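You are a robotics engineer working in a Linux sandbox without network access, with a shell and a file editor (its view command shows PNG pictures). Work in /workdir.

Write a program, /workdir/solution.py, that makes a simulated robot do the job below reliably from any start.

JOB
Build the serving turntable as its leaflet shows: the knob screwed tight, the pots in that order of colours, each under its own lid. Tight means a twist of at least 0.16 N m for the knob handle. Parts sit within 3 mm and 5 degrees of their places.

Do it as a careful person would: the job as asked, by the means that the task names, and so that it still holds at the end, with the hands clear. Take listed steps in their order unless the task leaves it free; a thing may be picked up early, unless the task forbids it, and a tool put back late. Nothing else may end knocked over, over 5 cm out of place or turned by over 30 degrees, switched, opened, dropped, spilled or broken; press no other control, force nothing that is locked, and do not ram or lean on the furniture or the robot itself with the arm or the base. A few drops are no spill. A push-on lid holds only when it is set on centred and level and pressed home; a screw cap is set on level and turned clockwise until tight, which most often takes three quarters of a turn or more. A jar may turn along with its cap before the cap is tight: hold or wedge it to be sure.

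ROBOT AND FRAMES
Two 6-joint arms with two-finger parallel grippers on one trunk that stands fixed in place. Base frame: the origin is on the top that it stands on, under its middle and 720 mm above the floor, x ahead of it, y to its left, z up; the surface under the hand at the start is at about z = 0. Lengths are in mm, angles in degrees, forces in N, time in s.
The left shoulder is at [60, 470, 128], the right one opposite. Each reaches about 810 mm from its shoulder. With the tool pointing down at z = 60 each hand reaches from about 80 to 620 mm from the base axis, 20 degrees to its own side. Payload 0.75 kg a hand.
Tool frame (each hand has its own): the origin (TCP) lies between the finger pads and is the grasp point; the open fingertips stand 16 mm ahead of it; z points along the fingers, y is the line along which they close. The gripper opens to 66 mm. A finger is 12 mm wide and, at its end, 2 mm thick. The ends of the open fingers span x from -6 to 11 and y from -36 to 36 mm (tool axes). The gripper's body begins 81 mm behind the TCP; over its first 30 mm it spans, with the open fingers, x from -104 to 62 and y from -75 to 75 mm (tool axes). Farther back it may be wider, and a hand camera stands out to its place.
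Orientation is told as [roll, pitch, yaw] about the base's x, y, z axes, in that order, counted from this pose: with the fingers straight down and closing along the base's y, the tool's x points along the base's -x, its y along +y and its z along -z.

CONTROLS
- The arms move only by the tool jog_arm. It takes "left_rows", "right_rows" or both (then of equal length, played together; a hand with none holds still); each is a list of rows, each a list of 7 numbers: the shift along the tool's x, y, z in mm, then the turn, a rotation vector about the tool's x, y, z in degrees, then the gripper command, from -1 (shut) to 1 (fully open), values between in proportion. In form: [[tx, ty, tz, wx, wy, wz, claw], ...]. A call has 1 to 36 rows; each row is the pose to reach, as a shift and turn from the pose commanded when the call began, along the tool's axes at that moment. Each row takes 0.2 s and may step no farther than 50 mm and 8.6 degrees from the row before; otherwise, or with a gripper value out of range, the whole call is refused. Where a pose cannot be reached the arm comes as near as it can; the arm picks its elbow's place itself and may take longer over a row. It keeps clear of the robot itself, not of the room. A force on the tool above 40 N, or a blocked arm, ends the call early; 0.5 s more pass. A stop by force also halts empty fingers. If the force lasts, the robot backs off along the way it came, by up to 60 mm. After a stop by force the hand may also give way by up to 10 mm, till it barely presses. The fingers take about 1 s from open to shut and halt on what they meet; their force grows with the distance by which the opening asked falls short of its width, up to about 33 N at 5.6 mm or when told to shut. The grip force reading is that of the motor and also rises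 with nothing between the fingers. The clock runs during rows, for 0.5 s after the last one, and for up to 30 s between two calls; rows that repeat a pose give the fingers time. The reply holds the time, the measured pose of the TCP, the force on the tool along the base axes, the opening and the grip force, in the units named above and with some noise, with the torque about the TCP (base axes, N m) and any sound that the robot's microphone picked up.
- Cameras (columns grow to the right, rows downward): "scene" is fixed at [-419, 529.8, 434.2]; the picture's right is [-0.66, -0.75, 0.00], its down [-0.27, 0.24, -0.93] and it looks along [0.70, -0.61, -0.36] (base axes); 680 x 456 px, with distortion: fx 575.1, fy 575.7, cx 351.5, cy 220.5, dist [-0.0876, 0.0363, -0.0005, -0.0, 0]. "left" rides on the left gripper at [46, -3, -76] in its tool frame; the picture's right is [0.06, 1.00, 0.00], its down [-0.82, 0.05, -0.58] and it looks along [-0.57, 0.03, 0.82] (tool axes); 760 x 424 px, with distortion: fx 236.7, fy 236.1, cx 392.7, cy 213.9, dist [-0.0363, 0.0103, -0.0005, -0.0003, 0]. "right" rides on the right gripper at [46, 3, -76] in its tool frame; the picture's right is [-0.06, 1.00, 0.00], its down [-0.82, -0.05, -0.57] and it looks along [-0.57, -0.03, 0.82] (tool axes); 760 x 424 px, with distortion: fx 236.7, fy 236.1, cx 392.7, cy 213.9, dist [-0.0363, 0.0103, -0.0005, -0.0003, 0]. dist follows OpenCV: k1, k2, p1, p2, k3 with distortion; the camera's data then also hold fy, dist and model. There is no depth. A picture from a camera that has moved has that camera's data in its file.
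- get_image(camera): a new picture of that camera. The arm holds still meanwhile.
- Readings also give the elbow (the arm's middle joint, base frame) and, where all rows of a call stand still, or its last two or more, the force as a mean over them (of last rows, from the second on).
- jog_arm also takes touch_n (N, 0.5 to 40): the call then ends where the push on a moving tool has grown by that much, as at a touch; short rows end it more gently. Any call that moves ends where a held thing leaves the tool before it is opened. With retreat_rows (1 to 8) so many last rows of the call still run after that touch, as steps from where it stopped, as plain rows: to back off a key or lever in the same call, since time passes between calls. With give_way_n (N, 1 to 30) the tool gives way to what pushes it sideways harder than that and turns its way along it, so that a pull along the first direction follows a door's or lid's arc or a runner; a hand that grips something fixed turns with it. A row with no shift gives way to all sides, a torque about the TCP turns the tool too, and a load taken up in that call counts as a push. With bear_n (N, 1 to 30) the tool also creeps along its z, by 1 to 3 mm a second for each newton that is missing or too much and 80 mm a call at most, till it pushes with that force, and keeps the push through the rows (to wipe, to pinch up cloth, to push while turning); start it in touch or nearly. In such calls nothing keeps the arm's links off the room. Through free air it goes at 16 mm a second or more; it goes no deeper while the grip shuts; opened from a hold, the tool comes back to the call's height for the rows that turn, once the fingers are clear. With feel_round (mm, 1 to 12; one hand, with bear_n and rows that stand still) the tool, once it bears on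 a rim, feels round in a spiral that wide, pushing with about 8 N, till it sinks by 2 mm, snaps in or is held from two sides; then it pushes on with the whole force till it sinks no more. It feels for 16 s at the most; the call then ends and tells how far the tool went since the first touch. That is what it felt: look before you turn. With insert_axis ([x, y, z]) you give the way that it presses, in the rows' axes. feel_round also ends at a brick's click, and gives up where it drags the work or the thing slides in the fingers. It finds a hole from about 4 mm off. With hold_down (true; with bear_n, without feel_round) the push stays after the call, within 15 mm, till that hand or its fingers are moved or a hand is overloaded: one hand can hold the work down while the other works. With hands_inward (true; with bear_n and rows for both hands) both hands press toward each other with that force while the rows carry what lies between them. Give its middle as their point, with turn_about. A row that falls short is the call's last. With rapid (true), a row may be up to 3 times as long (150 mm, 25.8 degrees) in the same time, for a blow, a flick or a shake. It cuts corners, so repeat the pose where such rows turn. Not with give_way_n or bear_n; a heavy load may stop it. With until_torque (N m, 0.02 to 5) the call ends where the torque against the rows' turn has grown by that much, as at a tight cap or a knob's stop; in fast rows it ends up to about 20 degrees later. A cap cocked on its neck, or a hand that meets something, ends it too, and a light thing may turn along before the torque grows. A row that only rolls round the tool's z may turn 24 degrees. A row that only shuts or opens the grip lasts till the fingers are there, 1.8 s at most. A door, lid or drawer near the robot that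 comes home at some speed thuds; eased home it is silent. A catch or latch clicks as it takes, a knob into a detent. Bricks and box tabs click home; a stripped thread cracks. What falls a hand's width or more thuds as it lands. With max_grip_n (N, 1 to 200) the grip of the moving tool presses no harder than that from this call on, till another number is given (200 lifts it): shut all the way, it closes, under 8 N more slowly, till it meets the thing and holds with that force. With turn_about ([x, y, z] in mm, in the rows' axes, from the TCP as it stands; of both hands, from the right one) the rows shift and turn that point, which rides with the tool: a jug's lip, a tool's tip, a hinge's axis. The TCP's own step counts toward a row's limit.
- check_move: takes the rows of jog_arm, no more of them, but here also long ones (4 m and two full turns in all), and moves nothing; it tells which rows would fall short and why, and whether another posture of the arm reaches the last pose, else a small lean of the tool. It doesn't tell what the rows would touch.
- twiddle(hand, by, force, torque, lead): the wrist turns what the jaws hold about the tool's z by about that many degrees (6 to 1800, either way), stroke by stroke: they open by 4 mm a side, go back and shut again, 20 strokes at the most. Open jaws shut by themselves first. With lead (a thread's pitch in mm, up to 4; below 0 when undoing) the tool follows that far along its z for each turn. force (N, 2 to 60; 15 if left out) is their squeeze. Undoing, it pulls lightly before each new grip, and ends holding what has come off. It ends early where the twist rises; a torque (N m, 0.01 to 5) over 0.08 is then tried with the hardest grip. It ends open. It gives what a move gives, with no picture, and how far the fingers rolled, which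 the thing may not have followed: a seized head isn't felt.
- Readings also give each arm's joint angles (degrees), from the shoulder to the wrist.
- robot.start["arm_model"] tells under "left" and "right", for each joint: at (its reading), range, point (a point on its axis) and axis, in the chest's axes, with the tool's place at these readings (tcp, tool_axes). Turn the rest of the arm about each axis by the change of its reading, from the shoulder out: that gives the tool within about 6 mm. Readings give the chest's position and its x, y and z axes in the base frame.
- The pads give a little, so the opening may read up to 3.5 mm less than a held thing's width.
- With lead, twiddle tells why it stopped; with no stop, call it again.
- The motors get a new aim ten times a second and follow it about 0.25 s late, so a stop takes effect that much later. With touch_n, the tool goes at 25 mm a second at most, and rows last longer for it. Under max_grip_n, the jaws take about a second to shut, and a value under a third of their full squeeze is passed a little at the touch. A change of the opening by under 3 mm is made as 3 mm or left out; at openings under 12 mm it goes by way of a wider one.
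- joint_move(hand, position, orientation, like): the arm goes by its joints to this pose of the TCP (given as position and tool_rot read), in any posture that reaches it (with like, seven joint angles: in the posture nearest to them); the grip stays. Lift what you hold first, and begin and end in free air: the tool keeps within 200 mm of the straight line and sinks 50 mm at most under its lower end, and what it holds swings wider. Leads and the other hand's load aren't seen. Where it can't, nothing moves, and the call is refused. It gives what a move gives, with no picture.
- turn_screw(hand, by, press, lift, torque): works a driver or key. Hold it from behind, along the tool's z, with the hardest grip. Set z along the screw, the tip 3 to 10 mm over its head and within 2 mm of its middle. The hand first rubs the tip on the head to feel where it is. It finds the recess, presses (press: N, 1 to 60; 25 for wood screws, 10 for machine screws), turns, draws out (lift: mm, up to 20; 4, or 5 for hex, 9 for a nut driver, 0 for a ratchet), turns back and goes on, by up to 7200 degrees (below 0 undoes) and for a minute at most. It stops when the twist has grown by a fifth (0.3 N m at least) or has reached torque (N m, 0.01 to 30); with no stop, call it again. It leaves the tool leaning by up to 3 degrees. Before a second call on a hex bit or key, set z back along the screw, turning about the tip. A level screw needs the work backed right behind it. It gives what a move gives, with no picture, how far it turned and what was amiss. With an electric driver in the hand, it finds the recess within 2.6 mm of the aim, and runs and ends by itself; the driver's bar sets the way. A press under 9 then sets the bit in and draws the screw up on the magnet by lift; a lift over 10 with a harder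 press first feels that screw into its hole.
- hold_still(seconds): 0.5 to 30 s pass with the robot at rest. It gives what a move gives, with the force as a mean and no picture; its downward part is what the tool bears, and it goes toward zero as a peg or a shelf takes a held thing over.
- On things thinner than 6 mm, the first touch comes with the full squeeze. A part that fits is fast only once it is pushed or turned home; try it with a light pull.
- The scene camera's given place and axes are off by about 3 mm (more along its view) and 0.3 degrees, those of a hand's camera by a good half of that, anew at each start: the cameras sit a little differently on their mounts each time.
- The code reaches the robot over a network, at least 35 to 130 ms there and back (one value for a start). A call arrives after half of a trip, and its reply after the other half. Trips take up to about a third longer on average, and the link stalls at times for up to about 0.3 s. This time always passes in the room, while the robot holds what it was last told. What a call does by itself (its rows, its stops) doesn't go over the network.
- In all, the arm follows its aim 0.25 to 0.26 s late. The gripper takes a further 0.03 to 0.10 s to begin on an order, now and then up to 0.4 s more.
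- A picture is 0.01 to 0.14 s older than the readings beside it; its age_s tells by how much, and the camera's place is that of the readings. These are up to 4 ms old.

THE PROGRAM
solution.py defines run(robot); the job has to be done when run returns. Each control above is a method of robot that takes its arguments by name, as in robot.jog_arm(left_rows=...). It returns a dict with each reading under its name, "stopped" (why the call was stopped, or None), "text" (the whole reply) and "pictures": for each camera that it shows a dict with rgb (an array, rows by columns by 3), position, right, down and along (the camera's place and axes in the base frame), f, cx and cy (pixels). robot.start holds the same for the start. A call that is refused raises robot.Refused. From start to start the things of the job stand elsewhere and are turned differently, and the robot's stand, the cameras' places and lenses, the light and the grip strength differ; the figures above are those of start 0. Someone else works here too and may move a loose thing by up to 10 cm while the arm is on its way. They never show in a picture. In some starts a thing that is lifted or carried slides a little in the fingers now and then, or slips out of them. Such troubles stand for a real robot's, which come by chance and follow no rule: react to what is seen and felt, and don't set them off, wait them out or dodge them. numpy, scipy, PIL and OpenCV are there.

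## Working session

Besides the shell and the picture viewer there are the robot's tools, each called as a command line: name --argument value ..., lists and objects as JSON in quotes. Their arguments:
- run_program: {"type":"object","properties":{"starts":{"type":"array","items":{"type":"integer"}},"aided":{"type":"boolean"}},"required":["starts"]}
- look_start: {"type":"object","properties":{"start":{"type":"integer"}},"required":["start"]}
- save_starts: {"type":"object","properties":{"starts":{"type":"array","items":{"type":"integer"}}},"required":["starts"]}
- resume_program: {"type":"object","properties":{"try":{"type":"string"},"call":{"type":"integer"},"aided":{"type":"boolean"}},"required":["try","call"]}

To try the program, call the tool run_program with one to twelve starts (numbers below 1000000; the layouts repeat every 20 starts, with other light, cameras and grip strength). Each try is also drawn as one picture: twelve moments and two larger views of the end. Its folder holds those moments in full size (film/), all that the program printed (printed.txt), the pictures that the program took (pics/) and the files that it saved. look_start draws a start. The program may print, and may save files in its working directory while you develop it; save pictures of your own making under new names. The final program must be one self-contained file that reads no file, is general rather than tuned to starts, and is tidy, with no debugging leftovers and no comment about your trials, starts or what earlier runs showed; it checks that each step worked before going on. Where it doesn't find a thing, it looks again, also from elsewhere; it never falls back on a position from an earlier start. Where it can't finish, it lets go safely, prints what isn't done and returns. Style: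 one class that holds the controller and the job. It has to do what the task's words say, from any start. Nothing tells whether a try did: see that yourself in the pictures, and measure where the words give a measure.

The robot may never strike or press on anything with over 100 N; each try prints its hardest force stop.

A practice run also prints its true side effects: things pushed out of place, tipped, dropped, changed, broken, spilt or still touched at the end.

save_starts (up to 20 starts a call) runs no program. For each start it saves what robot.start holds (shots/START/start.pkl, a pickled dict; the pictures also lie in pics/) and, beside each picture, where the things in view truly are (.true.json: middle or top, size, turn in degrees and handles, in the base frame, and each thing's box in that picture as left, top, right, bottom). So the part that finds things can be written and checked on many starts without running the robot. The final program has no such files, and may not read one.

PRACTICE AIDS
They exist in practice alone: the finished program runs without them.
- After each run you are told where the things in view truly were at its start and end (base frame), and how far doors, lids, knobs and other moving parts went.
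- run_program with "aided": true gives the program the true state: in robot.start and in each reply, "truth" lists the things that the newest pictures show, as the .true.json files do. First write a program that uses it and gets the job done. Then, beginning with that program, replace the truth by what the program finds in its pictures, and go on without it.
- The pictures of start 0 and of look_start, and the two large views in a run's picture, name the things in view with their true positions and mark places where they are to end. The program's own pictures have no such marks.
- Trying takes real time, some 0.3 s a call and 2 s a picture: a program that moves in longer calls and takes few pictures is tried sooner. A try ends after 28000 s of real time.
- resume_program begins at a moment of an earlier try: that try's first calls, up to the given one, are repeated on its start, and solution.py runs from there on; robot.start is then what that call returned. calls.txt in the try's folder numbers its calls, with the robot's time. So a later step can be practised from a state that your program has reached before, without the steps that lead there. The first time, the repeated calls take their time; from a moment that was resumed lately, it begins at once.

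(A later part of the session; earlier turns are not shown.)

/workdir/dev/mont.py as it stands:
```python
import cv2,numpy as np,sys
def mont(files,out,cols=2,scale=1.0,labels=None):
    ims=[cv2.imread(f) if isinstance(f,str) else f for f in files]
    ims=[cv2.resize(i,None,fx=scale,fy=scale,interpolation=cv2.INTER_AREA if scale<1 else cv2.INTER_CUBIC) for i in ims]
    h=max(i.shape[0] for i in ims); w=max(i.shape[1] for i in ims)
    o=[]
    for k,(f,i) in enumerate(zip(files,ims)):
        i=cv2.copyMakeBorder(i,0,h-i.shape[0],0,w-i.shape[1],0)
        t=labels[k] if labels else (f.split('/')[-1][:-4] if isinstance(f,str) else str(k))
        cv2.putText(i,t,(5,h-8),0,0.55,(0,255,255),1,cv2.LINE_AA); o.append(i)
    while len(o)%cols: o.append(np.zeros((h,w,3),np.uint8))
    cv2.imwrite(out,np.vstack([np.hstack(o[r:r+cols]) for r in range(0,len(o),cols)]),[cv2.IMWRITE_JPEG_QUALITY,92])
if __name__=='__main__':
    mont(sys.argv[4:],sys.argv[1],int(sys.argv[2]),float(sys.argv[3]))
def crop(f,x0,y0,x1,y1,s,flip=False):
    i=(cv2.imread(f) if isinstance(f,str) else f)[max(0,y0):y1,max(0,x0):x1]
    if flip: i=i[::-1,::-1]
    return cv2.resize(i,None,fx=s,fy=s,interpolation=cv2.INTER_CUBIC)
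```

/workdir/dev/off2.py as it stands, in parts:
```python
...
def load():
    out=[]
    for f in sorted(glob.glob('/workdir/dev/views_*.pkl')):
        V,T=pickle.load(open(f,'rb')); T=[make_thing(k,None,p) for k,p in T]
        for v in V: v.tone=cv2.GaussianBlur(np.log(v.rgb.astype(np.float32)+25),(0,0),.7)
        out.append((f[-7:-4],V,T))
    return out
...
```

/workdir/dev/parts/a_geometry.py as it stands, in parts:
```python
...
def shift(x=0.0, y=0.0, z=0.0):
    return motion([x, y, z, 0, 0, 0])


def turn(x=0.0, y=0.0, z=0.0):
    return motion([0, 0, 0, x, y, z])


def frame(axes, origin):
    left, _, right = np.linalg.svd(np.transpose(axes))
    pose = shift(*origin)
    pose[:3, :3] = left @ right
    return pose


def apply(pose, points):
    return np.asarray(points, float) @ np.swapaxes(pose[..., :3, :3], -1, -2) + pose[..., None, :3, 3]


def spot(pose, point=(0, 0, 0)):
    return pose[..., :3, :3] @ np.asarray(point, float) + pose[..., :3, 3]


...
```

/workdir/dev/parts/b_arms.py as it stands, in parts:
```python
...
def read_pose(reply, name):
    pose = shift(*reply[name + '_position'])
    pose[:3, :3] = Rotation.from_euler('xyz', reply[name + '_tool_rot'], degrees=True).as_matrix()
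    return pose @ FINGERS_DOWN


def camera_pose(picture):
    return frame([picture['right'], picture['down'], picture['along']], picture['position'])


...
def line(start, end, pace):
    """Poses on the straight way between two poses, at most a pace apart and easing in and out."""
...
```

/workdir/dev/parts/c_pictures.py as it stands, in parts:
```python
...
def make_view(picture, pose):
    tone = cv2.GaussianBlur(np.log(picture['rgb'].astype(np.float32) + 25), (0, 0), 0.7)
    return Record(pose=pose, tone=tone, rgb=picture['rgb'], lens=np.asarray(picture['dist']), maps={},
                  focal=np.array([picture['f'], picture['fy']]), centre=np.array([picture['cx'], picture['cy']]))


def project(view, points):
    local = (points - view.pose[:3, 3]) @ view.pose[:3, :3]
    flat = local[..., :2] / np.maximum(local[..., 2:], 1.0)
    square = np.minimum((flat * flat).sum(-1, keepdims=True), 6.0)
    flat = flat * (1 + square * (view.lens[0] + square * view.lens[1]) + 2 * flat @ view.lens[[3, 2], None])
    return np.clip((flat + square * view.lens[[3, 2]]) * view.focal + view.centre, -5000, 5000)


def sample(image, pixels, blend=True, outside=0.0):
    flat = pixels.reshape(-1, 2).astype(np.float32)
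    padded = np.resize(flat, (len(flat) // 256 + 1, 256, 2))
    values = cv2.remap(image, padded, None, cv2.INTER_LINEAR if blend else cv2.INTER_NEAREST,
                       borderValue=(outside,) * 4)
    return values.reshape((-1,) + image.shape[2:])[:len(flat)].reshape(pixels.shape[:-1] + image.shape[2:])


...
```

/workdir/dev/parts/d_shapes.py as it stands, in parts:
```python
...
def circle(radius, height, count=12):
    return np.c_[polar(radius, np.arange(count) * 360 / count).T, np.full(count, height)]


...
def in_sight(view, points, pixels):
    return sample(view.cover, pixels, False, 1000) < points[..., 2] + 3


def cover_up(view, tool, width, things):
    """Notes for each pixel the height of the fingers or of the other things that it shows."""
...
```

View /workdir/start0/pics/000_scene.png

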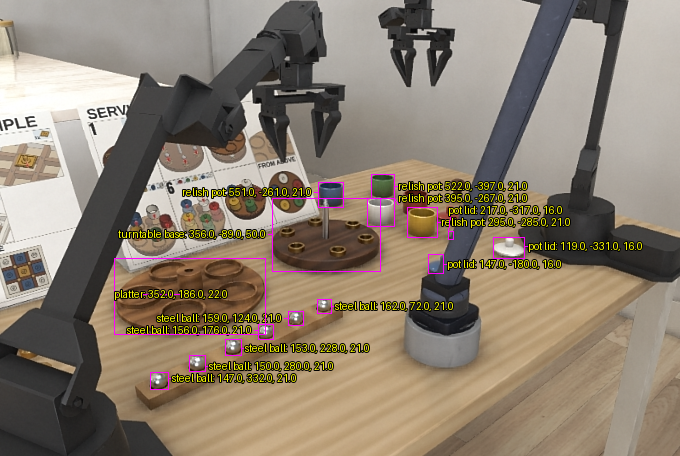

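```bash
cd /workdir && cat dev/off3.py dev/tab.py; python dev/tab.py | head -60; ls shots/0 shots/0/pics; python - <<'E'
import json
d=json.load(open('shots/0/pics/000_left.true.json'))
for t in (d if isinstance(d,list) else d['things']): print(t)
E
```

```text
from off2 import *
def chroma(v):
    t=np.log(cv2.GaussianBlur(v.rgb.astype(np.float32),(0,0),1)+8); return np.dstack([t[...,0]-t[...,1],t[...,2]-t[...,1],t.mean(2)])
W=np.full((800,1500,3),255,np.uint8); col={'base':(0,0,0),'platter':(0,120,255),'pot':(255,0,0),'lid':(255,0,255),'knob':(0,0,200),'ball':(0,160,0),'table':(150,150,150)}
ST={}
for name,V,T in load():
    for h in('left','right'):
        VV=[v for v in V if v.h==h]; tab=[]
        for v in VV:
            v.c=chroma(v); cover_up(v,v.tool,66,T); G=np.mgrid[50:480:10,-500:420:10,0:1].reshape(3,-1).T.astype(float); u=project(v,G); k=in_sight(v,G,u); v.t=sample(v.c,u[k]); tab.append(np.median(v.t,0))
        tab=np.array(tab); t0=np.median(tab[:3],0); print(name,h,t0,tab.std(0))
        for v,tb in zip(VV,tab):
            P=[('table',v.t[::60])]
            for t in T:
                cover_up(v,v.tool,66,[o for o in T if o is not t]); X=apply(t.pose,t.shape.skin); u=project(v,X); k=in_sight(v,X,u)
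                if k.mean()>.7 and np.linalg.norm(spot(t.pose)-spot(v.pose))<450: P.append((t.kind,sample(v.c,u[k])[::3]))
            for k,c in P:
                c=c-[t0[0],t0[1],tb[2]]; ST.setdefault(k,[]).append(c)
                for x in c:
                    cv2.circle(W,(int(300+x[0]*330),int(420-x[1]*330)),1,col[k],-1)
                    if np.hypot(x[0],x[1])<.55: cv2.circle(W,(int(1100+x[1]*500),int(250-x[2]*300)),1,col[k],-1)
for i in range(-4,6):
    cv2.line(W,(int(300+i*82.5),0),(int(300+i*82.5),800),(200,200,200) if i else (0,0,0)); cv2.line(W,(0,int(420-i*82.5)),(760,int(420-i*82.5)),(200,200,200) if i else (0,0,0))
    cv2.line(W,(1100+i*125,0),(1100+i*125,800),(200,200,200) if i else (0,0,0)) if i>-3 else 0; cv2.line(W,(780,250+i*150),(1500,250+i*150),(200,200,200) if i else (0,0,0))
cv2.imwrite('../view/a.png',W)
for k in('table','base','platter','knob','ball'): print(k,np.percentile(np.vstack(ST[k]),[5,50,95],axis=0).T.ravel())
import json,pickle
for s in range(20):
    t=json.load(open(f'shots/{s}/pics/000_scene.true.json'))['things']
    st=pickle.load(open(f'shots/{s}/start.pkl','rb'))
    print('---',s,'L',st['left_position'],'R',st['right_position'],'scene',st['pictures']['scene']['position'], st['pictures']['scene']['rgb'].shape, st['pictures']['left']['rgb'].shape,st['pictures']['left']['f'], st['chest position'])
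    d={}
    for x in t: d.setdefault(x['name'],[]).append(x)
    for n,l in d.items():
        print('  ',n,l[0]['size'],l[0]['foot_top_z'],[(int(x['centre'][0]),int(x['centre'][1])) for x in l], l[0]['yaw'], [k for k in l[0] if k not in('name','centre','size','yaw','tilt','foot_top_z','box')])
--- 0 L [290.2, 1.0, 215.7] R [370.2, -345.2, 291.8] scene [-419.   529.8  434.2] (456, 680, 3) (424, 760, 3) 236.7 [0.1, 0.1, 128.1]
   turntable base [200.0, 200.0, 99.0] [0.0, 99.0] [(356, -89)] -83.0 []
   steel ball [20.0, 20.0, 20.0] [11.0, 31.0] [(147, 332), (150, 280), (153, 228), (156, 176), (159, 124), (162, 72)] -87.0 []
   platter [227.0, 229.0, 44.0] [0.0, 44.0] [(352, 186)] -89.0 []
   relish pot [56.0, 56.0, 42.0] [0.0, 42.0] [(395, -267), (551, -261), (295, -285), (522, -397)] -108.0 []
   pot lid [56.0, 56.0, 31.0] [0.0, 31.0] [(119, -331), (147, -180), (296, -471), (217, -317)] -123.0 []
--- 1 L [351.3, 47.2, 215.5] R [295.6, -195.3, 306.5] scene [-289.2  762.4  400.5] (456, 680, 3) (424, 760, 3) 236.7 [0.1, 0.1, 128.0]
   turntable base [200.0, 200.0, 99.0] [0.0, 99.0] [(343, -9)] -100.0 []
   steel ball [20.0, 20.0, 20.0] [11.0, 31.0] [(153, 276), (159, 225), (164, 173), (170, 121), (176, 70)] -84.0 []
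   platter [227.0, 229.0, 44.0] [0.0, 44.0] [(358, 283)] -97.0 []
   relish pot [56.0, 56.0, 42.0] [0.0, 42.0] [(410, -177), (536, -142), (323, -178), (504, -266), (421, -255)] -81.0 []
   pot lid [56.0, 56.0, 31.0] [0.0, 31.0] [(153, -366), (154, -120), (375, -346), (177, -230)] -86.0 []
--- 2 L [290.1, 11.2, 215.0] R [316.5, -333.2, 306.5] scene [-459.6  950.   639. ] (456, 680, 3) (424, 760, 3) 236.7 [-0.1, -0.1, 128.0]
   turntable base [200.0, 200.0, 99.0] [0.0, 99.0] [(317, -62)] -90.0 []
   steel ball [20.0, 20.0, 20.0] [11.0, 31.0] [(169, 245), (170, 193), (172, 141), (173, 89)] -88.0 []
   platter [227.0, 229.0, 44.0] [0.0, 44.0] [(346, 252)] -78.0 []
   relish pot [56.0, 56.0, 42.0] [0.0, 42.0] [(403, -227), (508, -231), (296, -218), (522, -345), (405, -327)] -107.0 []
   pot lid [56.0, 56.0, 31.0] [0.0, 31.0] [(97, -290), (145, -124), (348, -412), (219, -350), (307, -317)] -112.0 []
--- 3 L [350.9, 47.3, 215.9] R [286.5, -208.0, 285.2] scene [-283.2 -658.7  433.5] (456, 680, 3) (424, 760, 3) 236.7 [-0.1, -0.2, 127.8]
   turntable base [200.0, 200.0, 99.0] [0.0, 99.0] [(351, -13)] -93.0 []
   steel ball [20.0, 20.0, 20.0] [11.0, 31.0] [(189, 362), (186, 310), (184, 258), (181, 206), (178, 154), (176, 102)] -93.0 []
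   platter [227.0, 229.0, 44.0] [0.0, 44.0] [(352, 272)] -82.0 []
   relish pot [56.0, 56.0, 42.0] [0.0, 42.0] [(411, -179), (500, -179), (326, -176), (590, -197)] -99.0 []
   pot lid [56.0, 56.0, 31.0] [0.0, 31.0] [(111, -326), (190, -109), (238, -375), (231, -272)] -105.0 []
--- 4 L [290.2, 5.0, 215.7] R [314.0, -277.1, 328.1] scene [-335.3 -724.3  470.9] (456, 680, 3) (424, 760, 3) 236.7 [0.1, 0.1, 128.0]
   turntable base [200.0, 200.0, 99.0] [0.0, 99.0] [(341, -70)] -89.0 []
   steel ball [20.0, 20.0, 20.0] [11.0, 31.0] [(168, 356), (174, 304), (180, 252), (186, 201), (192, 149), (198, 97)] -83.0 []
   platter [227.0, 229.0, 44.0] [0.0, 44.0] [(359, 209)] -85.0 []
   relish pot [56.0, 56.0, 42.0] [0.0, 42.0] [(395, -224), (490, -220), (304, -220), (507, -294)] -73.0 []
   pot lid [56.0, 56.0, 31.0] [0.0, 31.0] [(200, -405), (92, -113), (384, -421), (219, -243)] -112.0 []
--- 5 L [342.2, 93.5, 244.9] R [438.9, -359.7, 217.4] scene [-277.4  655.2  521.9] (456, 680, 3) (424, 760, 3) 236.7 [0.0, -0.1, 128.0]
   turntable base [200.0, 200.0, 99.0] [0.0, 99.0] [(322, 10)] -94.0 []
   steel ball [20.0, 20.0, 20.0] [11.0, 31.0] [(108, 308), (111, 256), (114, 204), (117, 152), (120, 100), (123, 48)] -87.0 []
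   platter [227.0, 229.0, 44.0] [0.0, 44.0] [(279, 255)] -91.0 []
   relish pot [56.0, 56.0, 42.0] [0.0, 42.0] [(386, -148), (467, -186), (306, -179), (604, -213)] -93.0 []
   pot lid [56.0, 56.0, 31.0] [0.0, 31.0] [(186, -351), (124, -151), (402, -382), (125, -246)] -69.0 []
--- 6 L [343.0, 89.5, 245.5] R [336.1, -248.9, 264.9] scene [-540.4 1020.4  496.4] (456, 680, 3) (424, 760, 3) 236.7 [-0.1, -0.1, 128.0]
   turntable base [200.0, 200.0, 99.0] [0.0, 99.0] [(331, -21)] -93.0 []
   steel ball [20.0, 20.0, 20.0] [11.0, 31.0] [(123, 312), (112, 261), (100, 210), (89, 160), (77, 109)] -103.0 []
   platter [227.0, 229.0, 44.0] [0.0, 44.0] [(345, 291)] -101.0 []
   relish pot [56.0, 56.0, 42.0] [0.0, 42.0] [(415, -185), (493, -172), (297, -178), (527, -271), (427, -274)] -95.0 []
   pot lid [56.0, 56.0, 31.0] [0.0, 31.0] [(95, -317), (118, -140), (225, -376), (209, -284)] -106.0 []
--- 7 L [349.9, 56.5, 216.0] R [372.0, -252.1, 217.9] scene [ -14.3   66.3 1069.5] (456, 680, 3) (424, 760, 3) 236.7 [-0.1, 0.1, 127.9]
   turntable base [200.0, 200.0, 99.0] [0.0, 99.0] [(345, 4)] -80.0 []
   steel ball [20.0, 20.0, 20.0] [11.0, 31.0] [(92, 324), (105, 274), (119, 224), (133, 174), (147, 124), (161, 74)] -75.0 []
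   platter [227.0, 229.0, 44.0] [0.0, 44.0] [(334, 270)] -95.0 []
   relish pot [56.0, 56.0, 42.0] [0.0, 42.0] [(401, -177), (526, -144), (303, -159), (516, -251)] -84.0 []
   pot lid [56.0, 56.0, 31.0] [0.0, 31.0] [(142, -361), (123, -46), (236, -365), (142, -169)] -94.0 []
--- 8 L [339.9, 102.0, 216.5] R [361.3, -262.5, 217.7] scene [ 65.9 884.3 459.5] (456, 680, 3) (424, 760, 3) 236.7 [0.1, 0.1, 128.0]
   turntable base [200.0, 200.0, 99.0] [0.0, 99.0] [(305, -5)] -77.0 []
   steel ball [20.0, 20.0, 20.0] [11.0, 31.0] [(194, 442), (192, 390), (190, 338), (188, 286), (186, 234), (184, 182)] -92.0 []
   platter [227.0, 229.0, 44.0] [0.0, 44.0] [(357, 284)] -92.0 []
   relish pot [56.0, 56.0, 42.0] [0.0, 42.0] [(412, -176), (523, -180), (325, -181), (605, -177)] -88.0 []
   pot lid [56.0, 56.0, 31.0] [0.0, 31.0] [(93, -288), (241, -186), (284, -372), (222, -280)] -110.0 []
--- 9 L [289.4, 19.6, 215.8] R [285.3, -343.7, 273.0] scene [-670.2  820.8  537.6] (456, 680, 3) (424, 760, 3) 236.7 [-0.0, -0.1, 128.0]
   turntable base [200.0, 200.0, 99.0] [0.0, 99.0] [(275, -95)] -86.0 []
   steel ball [20.0, 20.0, 20.0] [11.0, 31.0] [(158, 340), (165, 289), (171, 237), (178, 186), (185, 134), (192, 83)] -82.0 []
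   platter [227.0, 229.0, 44.0] [0.0, 44.0] [(350, 177)] -87.0 []
   relish pot [56.0, 56.0, 42.0] [0.0, 42.0] [(407, -253), (436, -154), (323, -274), (489, -342)] -90.0 []
   pot lid [56.0, 56.0, 31.0] [0.0, 31.0] [(196, -445), (162, -263), (291, -442), (161, -356)] -101.0 []
shots/0:
pics
start.pkl

shots/0/pics:
000_left.json
000_left.png
000_left.true.json
000_right.json
000_right.png
000_right.true.json
000_scene.json
000_scene.png
000_scene.true.json
{'name': 'turntable base', 'centre': [356.0, -89.0, 50.0], 'size': [200.0, 200.0, 99.0], 'yaw': -83.0, 'tilt': 0, 'foot_top_z': [0.0, 99.0], 'box': [205, 58, 383, 226]}
{'name': 'steel ball', 'centre': [147.0, 332.0, 21.0], 'size': [20.0, 20.0, 20.0], 'yaw': -87.0, 'tilt': 0, 'foot_top_z': [11.0, 31.0]}
{'name': 'steel ball', 'centre': [150.0, 280.0, 21.0], 'size': [20.0, 20.0, 20.0], 'yaw': -87.0, 'tilt': 0, 'foot_top_z': [11.0, 31.0]}
{'name': 'steel ball', 'centre': [153.0, 228.0, 21.0], 'size': [20.0, 20.0, 20.0], 'yaw': -87.0, 'tilt': 0, 'foot_top_z': [11.0, 31.0]}
{'name': 'steel ball', 'centre': [156.0, 176.0, 21.0], 'size': [20.0, 20.0, 20.0], 'yaw': -87.0, 'tilt': 0, 'foot_top_z': [11.0, 31.0]}
{'name': 'steel ball', 'centre': [159.0, 124.0, 21.0], 'size': [20.0, 20.0, 20.0], 'yaw': -87.0, 'tilt': 0, 'foot_top_z': [11.0, 31.0]}
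{'name': 'steel ball', 'centre': [162.0, 72.0, 21.0], 'size': [20.0, 20.0, 20.0], 'yaw': -87.0, 'tilt': 0, 'foot_top_z': [11.0, 31.0]}
{'name': 'platter', 'centre': [352.0, 186.0, 22.0], 'size': [227.0, 229.0, 44.0], 'yaw': -89.0, 'tilt': 0, 'foot_top_z': [0.0, 44.0], 'box': [429, 54, 611, 228]}
{'name': 'relish pot', 'centre': [395.0, -267.0, 21.0], 'size': [56.0, 56.0, 42.0], 'yaw': -108.0, 'tilt': 0, 'foot_top_z': [0.0, 42.0], 'box': [114, 157, 192, 205]}
{'name': 'pot lid', 'centre': [119.0, -331.0, 16.0], 'size': [56.0, 56.0, 31.0], 'yaw': -123.0, 'tilt': 0, 'foot_top_z': [0.0, 31.0]}
{'name': 'relish pot', 'centre': [551.0, -261.0, 21.0], 'size': [56.0, 56.0, 42.0], 'yaw': -115.0, 'tilt': 0, 'foot_top_z': [0.0, 42.0], 'box': [182, 253, 229, 293]}
{'name': 'pot lid', 'centre': [147.0, -180.0, 16.0], 'size': [56.0, 56.0, 31.0], 'yaw': -119.0, 'tilt': 0, 'foot_top_z': [0.0, 31.0]}
{'name': 'relish pot', 'centre': [295.0, -285.0, 21.0], 'size': [56.0, 56.0, 42.0], 'yaw': -97.0, 'tilt': 0, 'foot_top_z': [0.0, 42.0], 'box': [11, 57, 137, 129]}
{'name': 'pot lid', 'centre': [296.0, -471.0, 16.0], 'size': [56.0, 56.0, 31.0], 'yaw': -117.0, 'tilt': 0, 'foot_top_z': [0.0, 31.0]}
{'name': 'relish pot', 'centre': [522.0, -397.0, 21.0], 'size': [56.0, 56.0, 42.0], 'yaw': -111.0, 'tilt': 0, 'foot_top_z': [0.0, 42.0]}
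{'name': 'pot lid', 'centre': [217.0, -317.0, 16.0], 'size': [56.0, 56.0, 31.0], 'yaw': -87.0, 'tilt': 0, 'foot_top_z': [0.0, 31.0], 'box': [-12, -10, 38, 26]}Exception ignored on flushing sys.stdout:
BrokenPipeError: [Errno 32] Broken pipe
```

```bash
cd /workdir/dev && python - <<'E'
from off2 import *
A=load()
name,V,T=A[3]
mont([V[i].rgb[::-1,::-1,::-1].copy() for i in (0,5,7,10,15,16,17,18)],'../view/a.jpg',2,1.0)
E
```

```text
(no output)
```

View /workdir/view/a.jpg

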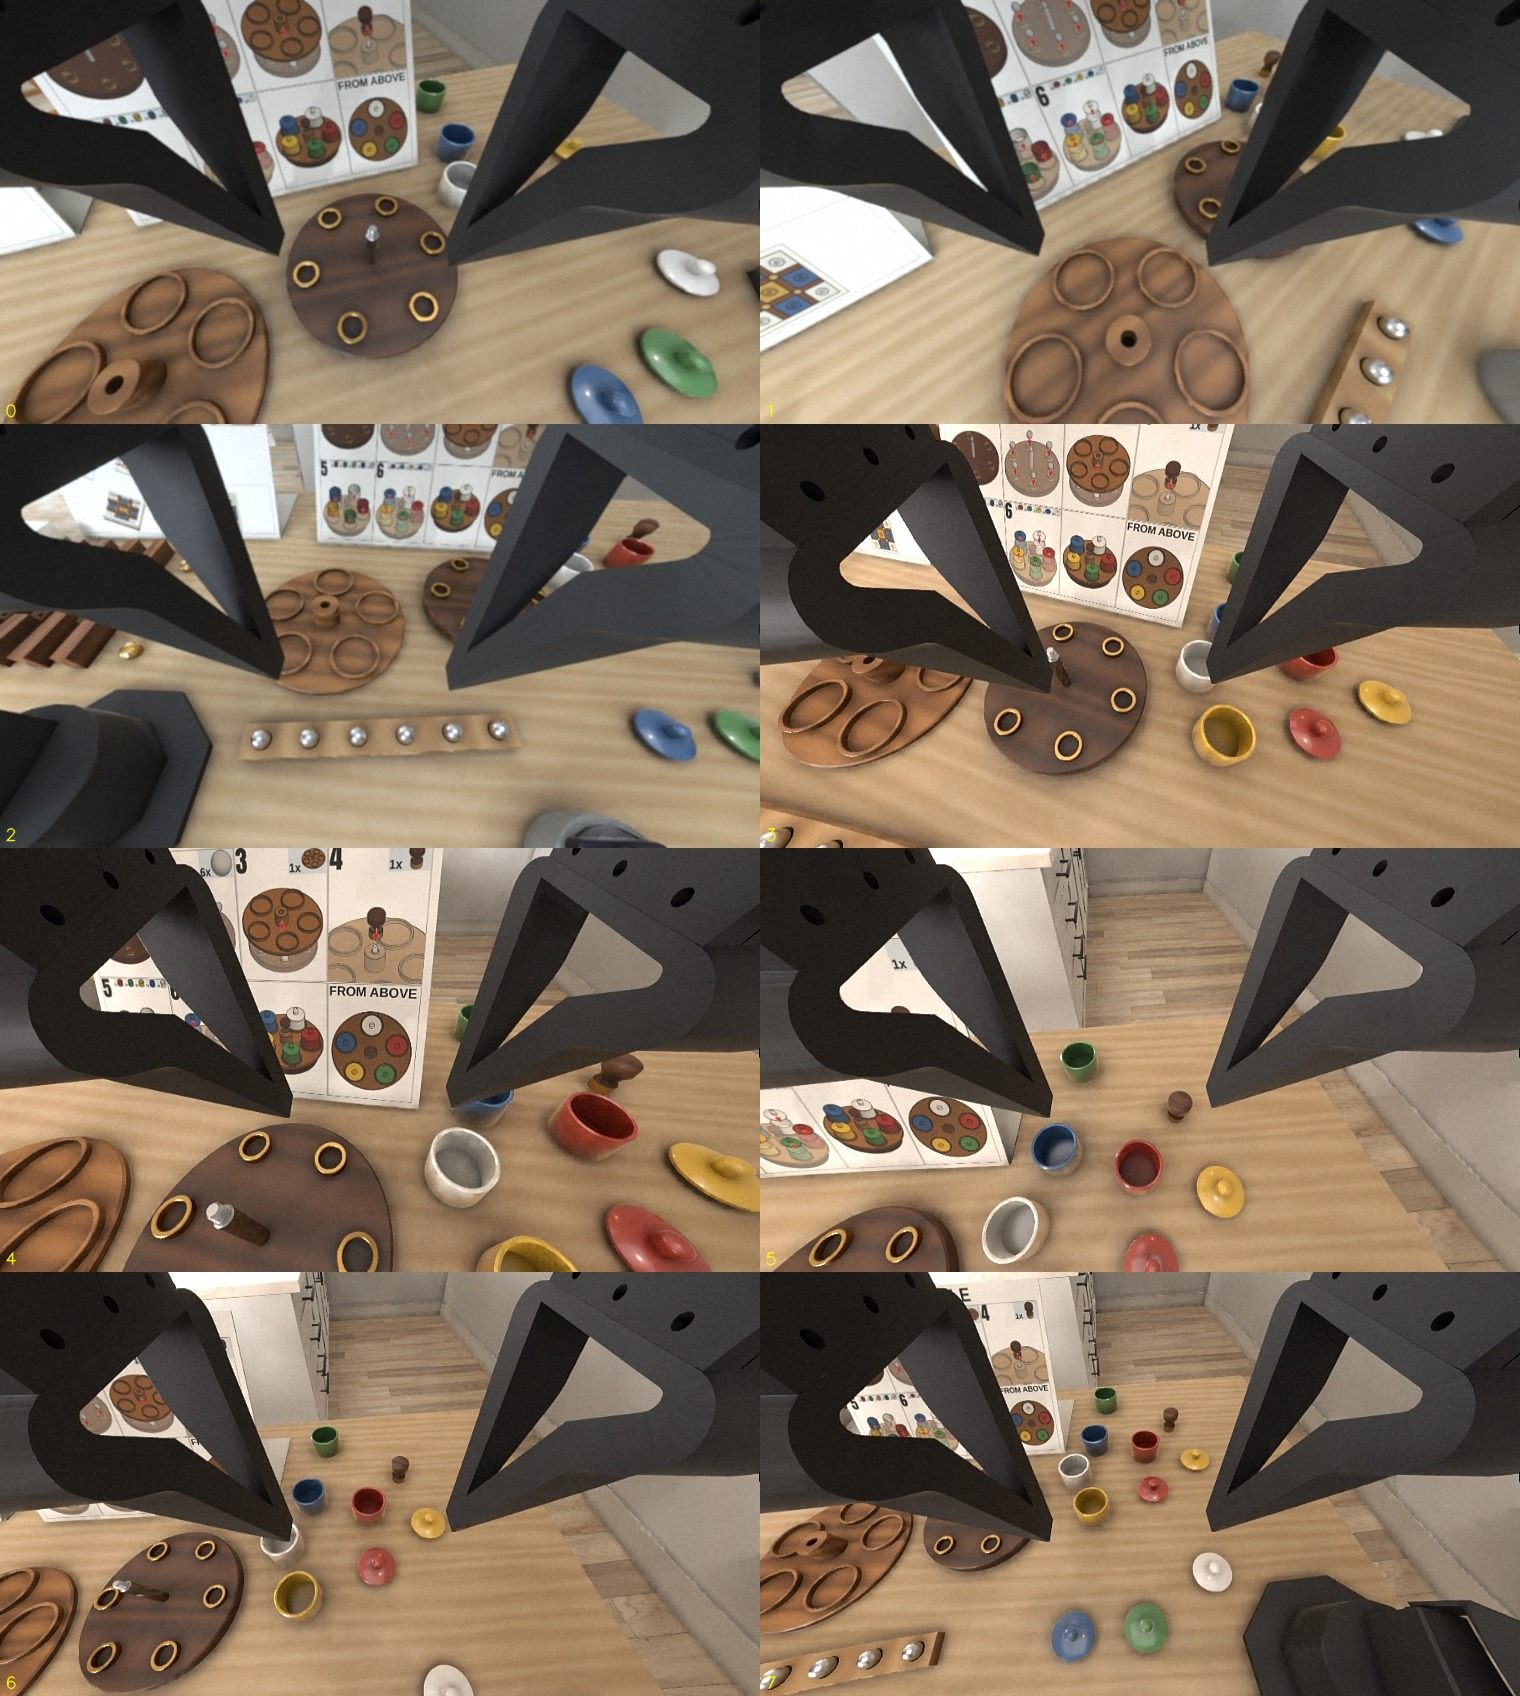

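```bash
cd /workdir/dev && cat > leaf1.py <<'E'
from off2 import *
from scipy.optimize import minimize
A=load()
def plane(p):  # x at y=0, yaw, lean ; local: X right(-y), Y up the sheet, Z toward the robot
    return shift(p[0],0,0)@turn(z=p[1])@turn(y=p[2])@frame([(0,-1,0),(0,0,1),(-1,0,0)],(0,0,0))
def rect(v,P,xs,ys):
    X,Y=np.meshgrid(xs,ys); W=apply(P,np.stack([X,Y,0*X],-1).reshape(-1,3)); u=project(v,W); ok=(sample(v.cover,u,False,1000)<500)&((W-spot(v.pose))@v.pose[:3,2]>20)
    return sample(v.rgb,u).reshape(X.shape+(3,)),ok.reshape(X.shape)
out=[]
for name,V,T in A:
    for v in V: cover_up(v,v.tool,66,[]); 
    b=[t for t in T if t.kind=='base'][0]; y0=b.pose[1,3]
    VV=[V[i] for i in (0,5,10,11,15,16,17)]
    def cost(p,st=4):
        P=plane(p); R=[rect(v,P,np.arange(-y0-100,-y0+90,st),np.arange(200,20,-st)) for v in VV]; s=0;n=0
        G=[cv2.GaussianBlur(np.log(r[0].astype(np.float32)+20),(0,0),1) for r in R]; G=[g-cv2.GaussianBlur(g,(0,0),6) for g in G]
        for i in range(len(R)):
            for j in range(i):
                k=R[i][1]&R[j][1]
                if k.sum()>100: a=G[i][k];c=G[j][k]; s+=k.sum()*(a*c).sum()/np.sqrt((a*a).sum()*(c*c).sum()); n+=k.sum()
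        return -s/max(n,1)
    best=min(((cost((x,0,l),6),(x,0,l)) for x in range(440,600,8) for l in(20,28,36)))
    r=minimize(cost,best[1],method='Nelder-Mead',options=dict(initial_simplex=np.array(best[1])+np.vstack([np.zeros(3),np.diag([5,3,4.])]),xatol=.1,fatol=1e-3))
    print(name,r.x,r.fun,spot(b.pose))
    P=plane(r.x); xs=np.arange(-450,300,1.); ys=np.arange(420,-20,-1.); acc=0;w=0
    for v in V:
        im,ok=rect(v,P,xs,ys); X,Y=np.meshgrid(xs,ys); W=apply(P,np.stack([X,Y,0*X],-1).reshape(-1,3)).reshape(X.shape+(3,)); d=W-spot(v.pose); k=ok*(np.abs(d@P[:3,2])/np.linalg.norm(d,axis=2)**2*300)**6
        acc=acc+im*k[...,None]; w=w+k
    im=(acc/(w[...,None]+1e-12)).astype(np.uint8)[...,::-1].copy()
    for x in range(-400,300,100): cv2.putText(im,str(x),(x+450,435),0,.4,(0,0,255)); cv2.line(im,(x+450,415),(x+450,440),(0,0,255))
    for y in range(0,420,100): cv2.line(im,(735,420-y),(750,420-y),(0,0,255))
    out.append(im); pickle.dump(P,open(f'leaf_{name}.pkl','wb'))
mont(out[:6],'../view/a.jpg',2,1.0)
E
time python leaf1.py
```

```text
106 [498.39  -0.43  30.14] -0.9714376518059348 [331.18 -21.21   0.  ]
119 [501.57  -1.29  29.85] -0.9223131159119446 [370.97  14.91   0.  ]
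203 [488.79  -0.57  34.9 ] -0.9087602863357757 [346.5  -18.11   0.  ]
205 [464.56  -3.06  30.92] -0.9439588366435551 [327.44   9.8    0.  ]
208 [504.94   3.01  31.74] -0.9447686108832283 [307.23  -0.06   0.  ]
209 [495.62  -0.74  30.92] -0.943425060191932 [273.17 -95.41   0.  ]
215 [496.61  -0.38  30.27] -0.9689989773961711 [321.16   8.85   0.  ]
217 [497.45  -0.47  31.1 ] -0.8905562527337897 [286.15 -85.28   0.  ]
real	0m12.909s
user	0m20.095s
sys	0m1.729s
```

View /workdir/view/a.jpg

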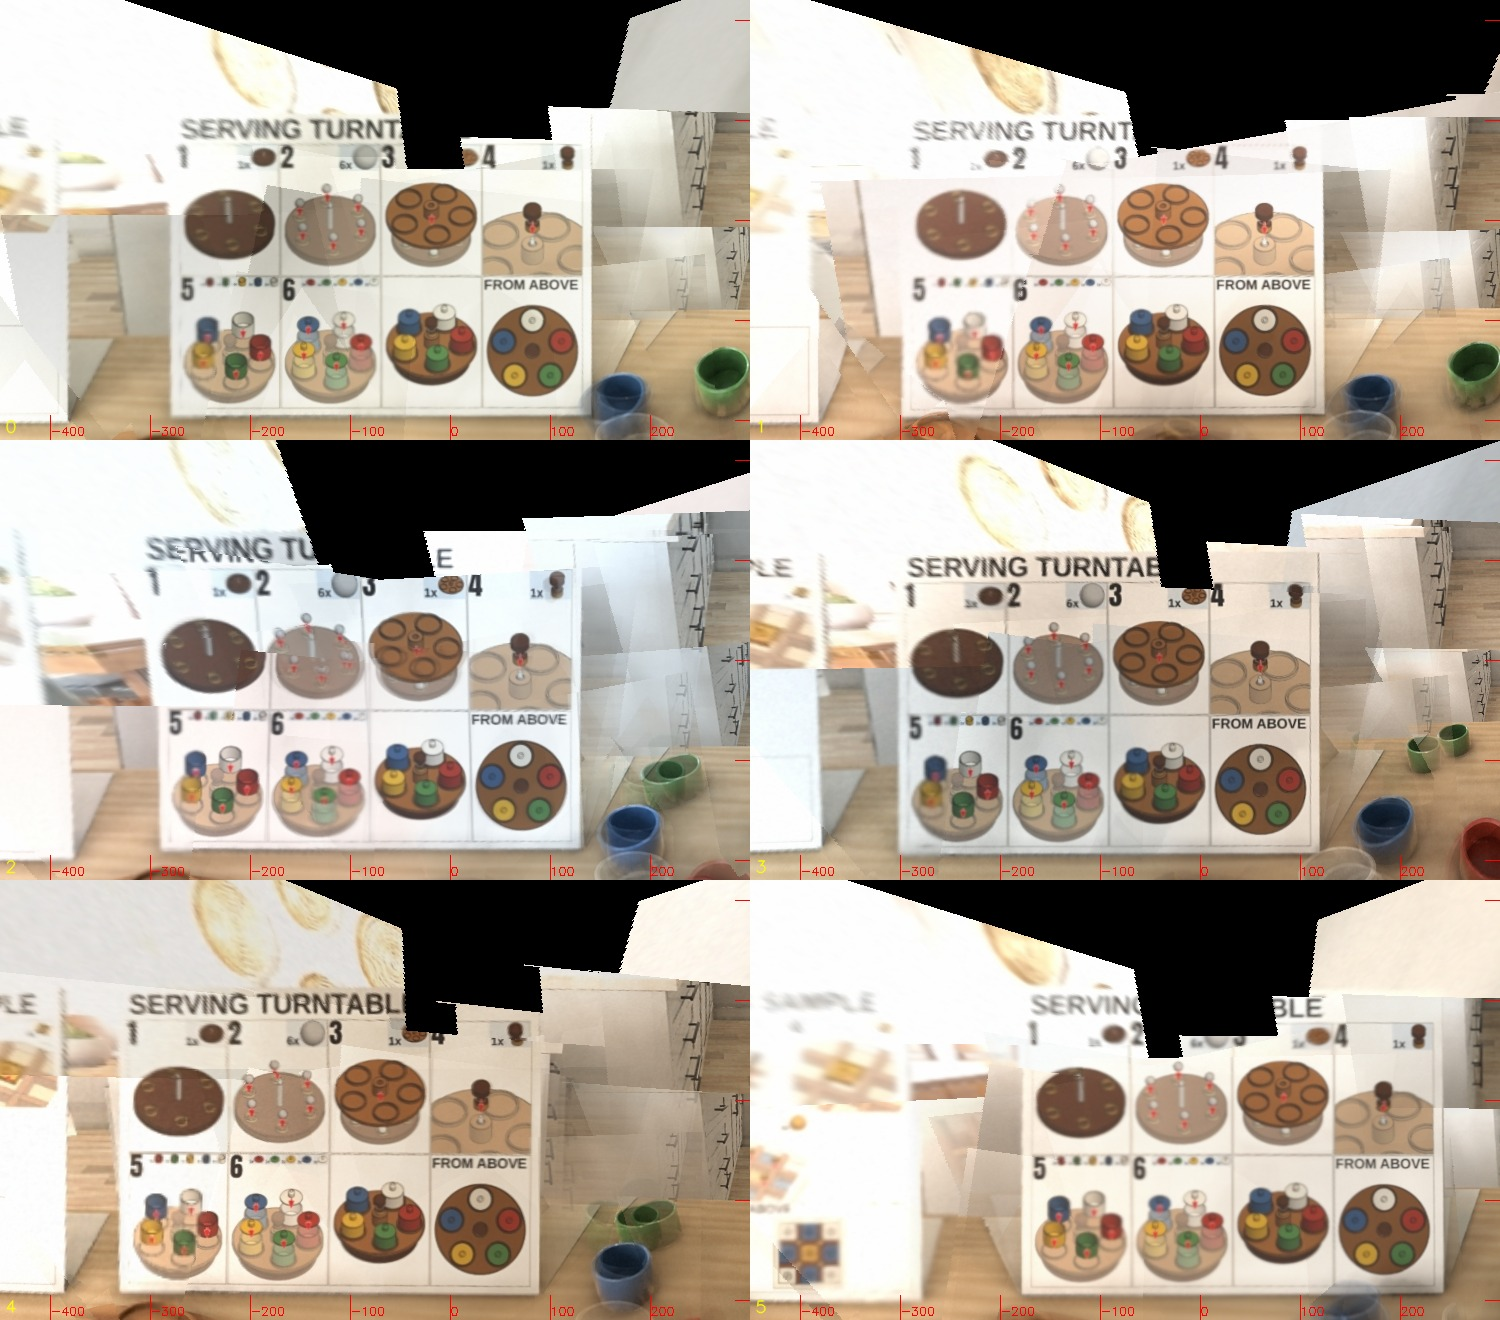

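```bash
cd /workdir/dev && python - <<'E'
from off1 import *
st=pickle.load(open('../shots/0/start.pkl','rb'))
for n in('left','right'): print(st['arm_model'][n]['range'])
ims=[]
for s in range(20):
    st=pickle.load(open(f'../shots/{s}/start.pkl','rb')); p=st['pictures']['scene']; v=make_view(p,camera_pose(p))
    for n in('left','right'):
        T=read_pose(st,n); c=spot(T,(0,0,-100)); u=project(v,c[None])[0]; d=np.linalg.norm(c-spot(v.pose))
        if 60<u[0]<620 and 60<u[1]<400:
            e=(spot(v.pose)-c)/d@T[:3,:3]; ims.append((d,s,n,v,T,e))
ims.sort(key=lambda x:x[0]); out=[];lab=[]
for d,s,n,v,T,e in ims[:8]:
    c=spot(T,(0,0,-100)); f=(c-spot(v.pose))/d; r=np.cross(f,(0,0,1)); r/=np.linalg.norm(r); up=np.cross(r,f); S=1.3
    X,Y=np.meshgrid(np.arange(-140,140,1/S),np.arange(150,-140,-1/S)); W=c+X[...,None]*r+Y[...,None]*up
    im=cv2.remap(v.rgb[...,::-1].copy(),project(v,W).astype(np.float32),None,cv2.INTER_CUBIC); im=(255*(im/255.)**.6).astype(np.uint8)
    def pr(Q): q=Q-spot(v.pose); k=d/(q@f); return (np.c_[(q@r)*k+140,150-(q@up)*k]*S).astype(np.int32)
    cv2.polylines(im,[pr(apply(T,[(-104,-75,-81),(62,-75,-81),(62,75,-81),(-104,75,-81)]))],True,(0,0,255)); cv2.circle(im,tuple(pr(apply(T,[(46,0,-76)]))[0].tolist()),3,(0,255,0)); cv2.circle(im,tuple(pr(apply(T,[(0,0,0)]))[0].tolist()),3,(0,255,0))
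    out.append(im); lab.append(f'{s} {n} {e.round(2)}')
mont(out,'../view/a.jpg',4,1.0,lab)
E
```

```text
[[-175.0, 175.0], [-104.0, 70.0], [0.0, 0.0], [2.0, 178.0], [-175.0, 175.0], [-105.0, 126.0], [-175.0, 175.0]]
[[-175.0, 175.0], [-104.0, 70.0], [0.0, 0.0], [2.0, 178.0], [-175.0, 175.0], [-105.0, 126.0], [-175.0, 175.0]]
```

View /workdir/view/a.jpg

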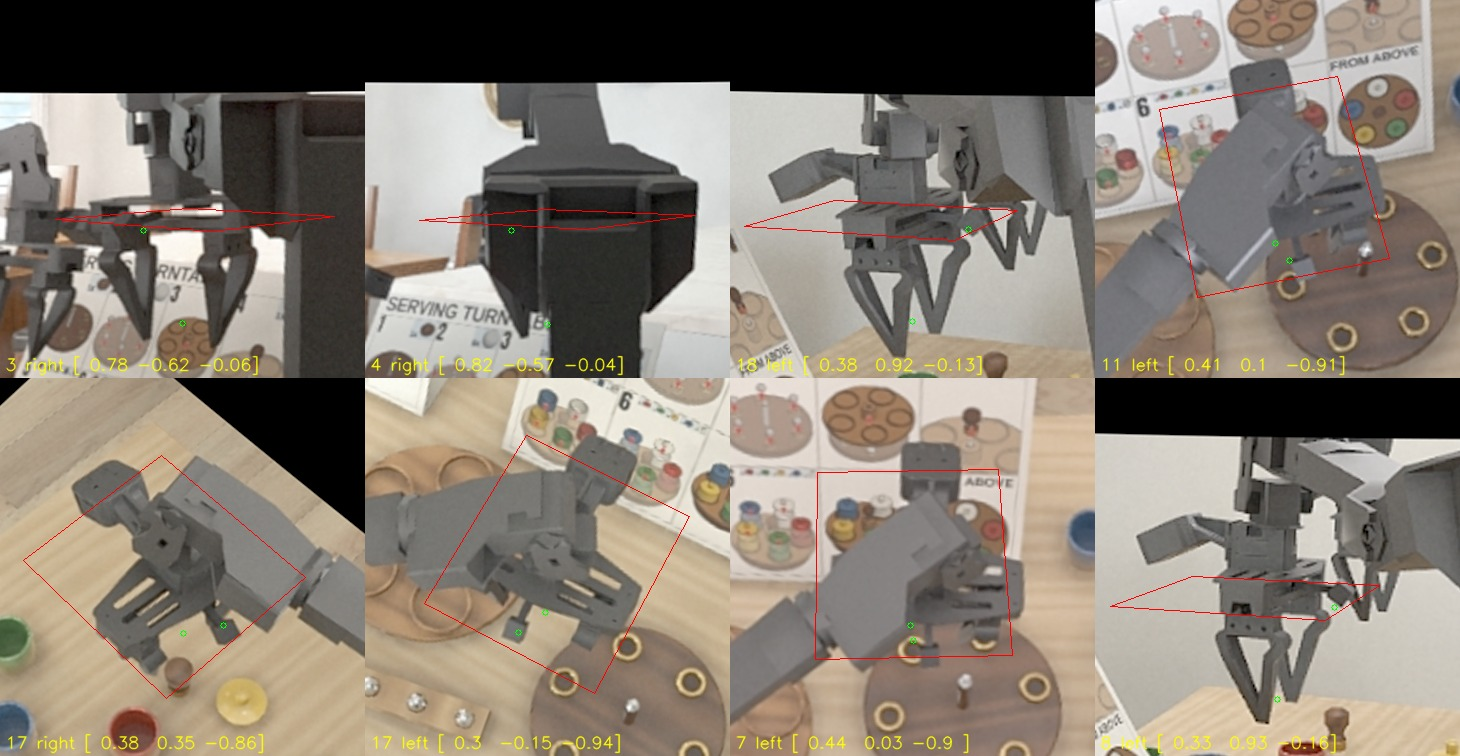

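```bash
cd /workdir/dev && cat > off4.py <<'E'
from off2 import *
def chroma(v):
    t=np.log(cv2.GaussianBlur(v.rgb.astype(np.float32),(0,0),1)+8); return np.dstack([t[...,0]-t[...,1],t[...,2]-t[...,1],t.mean(2)])
PR={'white':(-.12,.2),'blue':(-.34,.43),'green':(-.35,-.06),'yellow':(0,-.4),'red':(.45,.09)}
ST={}; LAB={}
for name,V,T in load():
    own={i:[] for i in range(len(T))}; P=pickle.load(open(f'leaf_{name}.pkl','rb'))
    for h in('left','right'):
        VV=[v for v in V if v.h==h]; tab=[]
        for v in VV:
            v.c=chroma(v); cover_up(v,v.tool,66,[]); G=np.mgrid[100:450:10,-450:420:10,0:1].reshape(3,-1).T.astype(float); u=project(v,G); k=in_sight(v,G,u); v.t=sample(v.c,u[k]); tab.append(np.median(v.t,0))
            cover_up(v,v.tool,66,T); k=in_sight(v,G,u); v.t=sample(v.c,u[k]); v.tt=np.median(v.t,0)
        t0=tab[0]; print(name,h,t0-np.median([v.tt for v in VV],0), np.std([v.tt for v in VV],0)); t0=np.median([v.tt for v in VV[:5]],0)
        for v in VV:
            ST.setdefault('table',[]).append(v.t[::30]-t0)
            for i,t in enumerate(T):
                cover_up(v,v.tool,66,[o for o in T if o is not t]); X=apply(t.pose,t.shape.skin); u=project(v,X); k=in_sight(v,X,u)
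                if k.mean()>.7 and np.linalg.norm(spot(t.pose)-spot(v.pose))<450: own[i].append(sample(v.c,u[k])-t0)
    LAB[name]=[]
    for i,t in enumerate(T):
        k=t.kind
        if not own[i]: LAB[name].append(None); continue
        c=np.vstack(own[i])
        if k in('pot','lid'): col=min(PR,key=lambda n:np.linalg.norm(np.median(c,0)[:2]-PR[n])); k=col+' '+k
        LAB[name].append(k.split()[0]); ST.setdefault(k,[]).append(c)
pickle.dump(LAB,open('labels.pkl','wb'))
for k in sorted(ST):
    c=np.vstack(ST[k]); print('%-12s'%k,np.median(c,0),(np.percentile(c,90,axis=0)-np.percentile(c,10,axis=0))/2.56)
E
python off4.py
```

```text
106 left [ 0.01 -0.   -0.18] [0.   0.   0.07]
106 right [ 0.    0.   -0.01] [0.   0.01 0.05]
119 left [ 0.01  0.   -0.25] [0.   0.01 0.04]
119 right [ 0.01 -0.01  0.05] [0.   0.01 0.06]
203 left [ 0.01  0.   -0.17] [0.   0.   0.03]
203 right [ 0.01 -0.   -0.01] [0.01 0.01 0.1 ]
205 left [ 0.01  0.   -0.18] [0.   0.   0.08]
205 right [ 0.01 -0.01 -0.03] [0.01 0.01 0.06]
208 left [ 0.02 -0.   -0.21] [0.   0.01 0.05]
208 right [ 0.01  0.01 -0.11] [0.01 0.02 0.06]
209 left [ 0.01  0.   -0.13] [0.   0.   0.06]
209 right [ 0.02  0.   -0.08] [0.01 0.02 0.11]
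215 left [ 0.03 -0.01 -0.3 ] [0.   0.   0.04]
215 right [ 0.01 -0.   -0.04] [0.   0.01 0.06]
217 left [0.01 0.   0.04] [0.   0.   0.08]
217 right [ 0.01  0.   -0.09] [0.01 0.02 0.07]
ball         [-0.14  0.22  0.22] [0.03 0.04 0.19]
base         [ 0.08  0.07 -0.62] [0.04 0.08 0.13]
blue lid     [-0.33  0.44 -0.24] [0.06 0.05 0.16]
blue pot     [-0.28  0.39 -0.25] [0.07 0.06 0.17]
green lid    [-0.39 -0.12 -0.26] [0.06 0.07 0.16]
green pot    [-0.31 -0.08 -0.27] [0.06 0.06 0.17]
knob         [ 0.16  0.   -0.49] [0.02 0.02 0.13]
platter      [ 0.15 -0.08 -0.37] [0.03 0.04 0.17]
red lid      [ 0.45  0.1  -0.33] [0.07 0.03 0.11]
red pot      [ 0.41  0.09 -0.37] [0.1  0.04 0.16]
table        [ 0.    0.   -0.01] [0.02 0.03 0.15]
white lid    [-0.12  0.19  0.31] [0.02 0.02 0.1 ]
white pot    [-0.13  0.19  0.29] [0.02 0.03 0.11]
yellow lid   [ 0.05 -0.44 -0.07] [0.02 0.11 0.12]
yellow pot   [ 0.03 -0.34 -0.07] [0.03 0.12 0.12]
```

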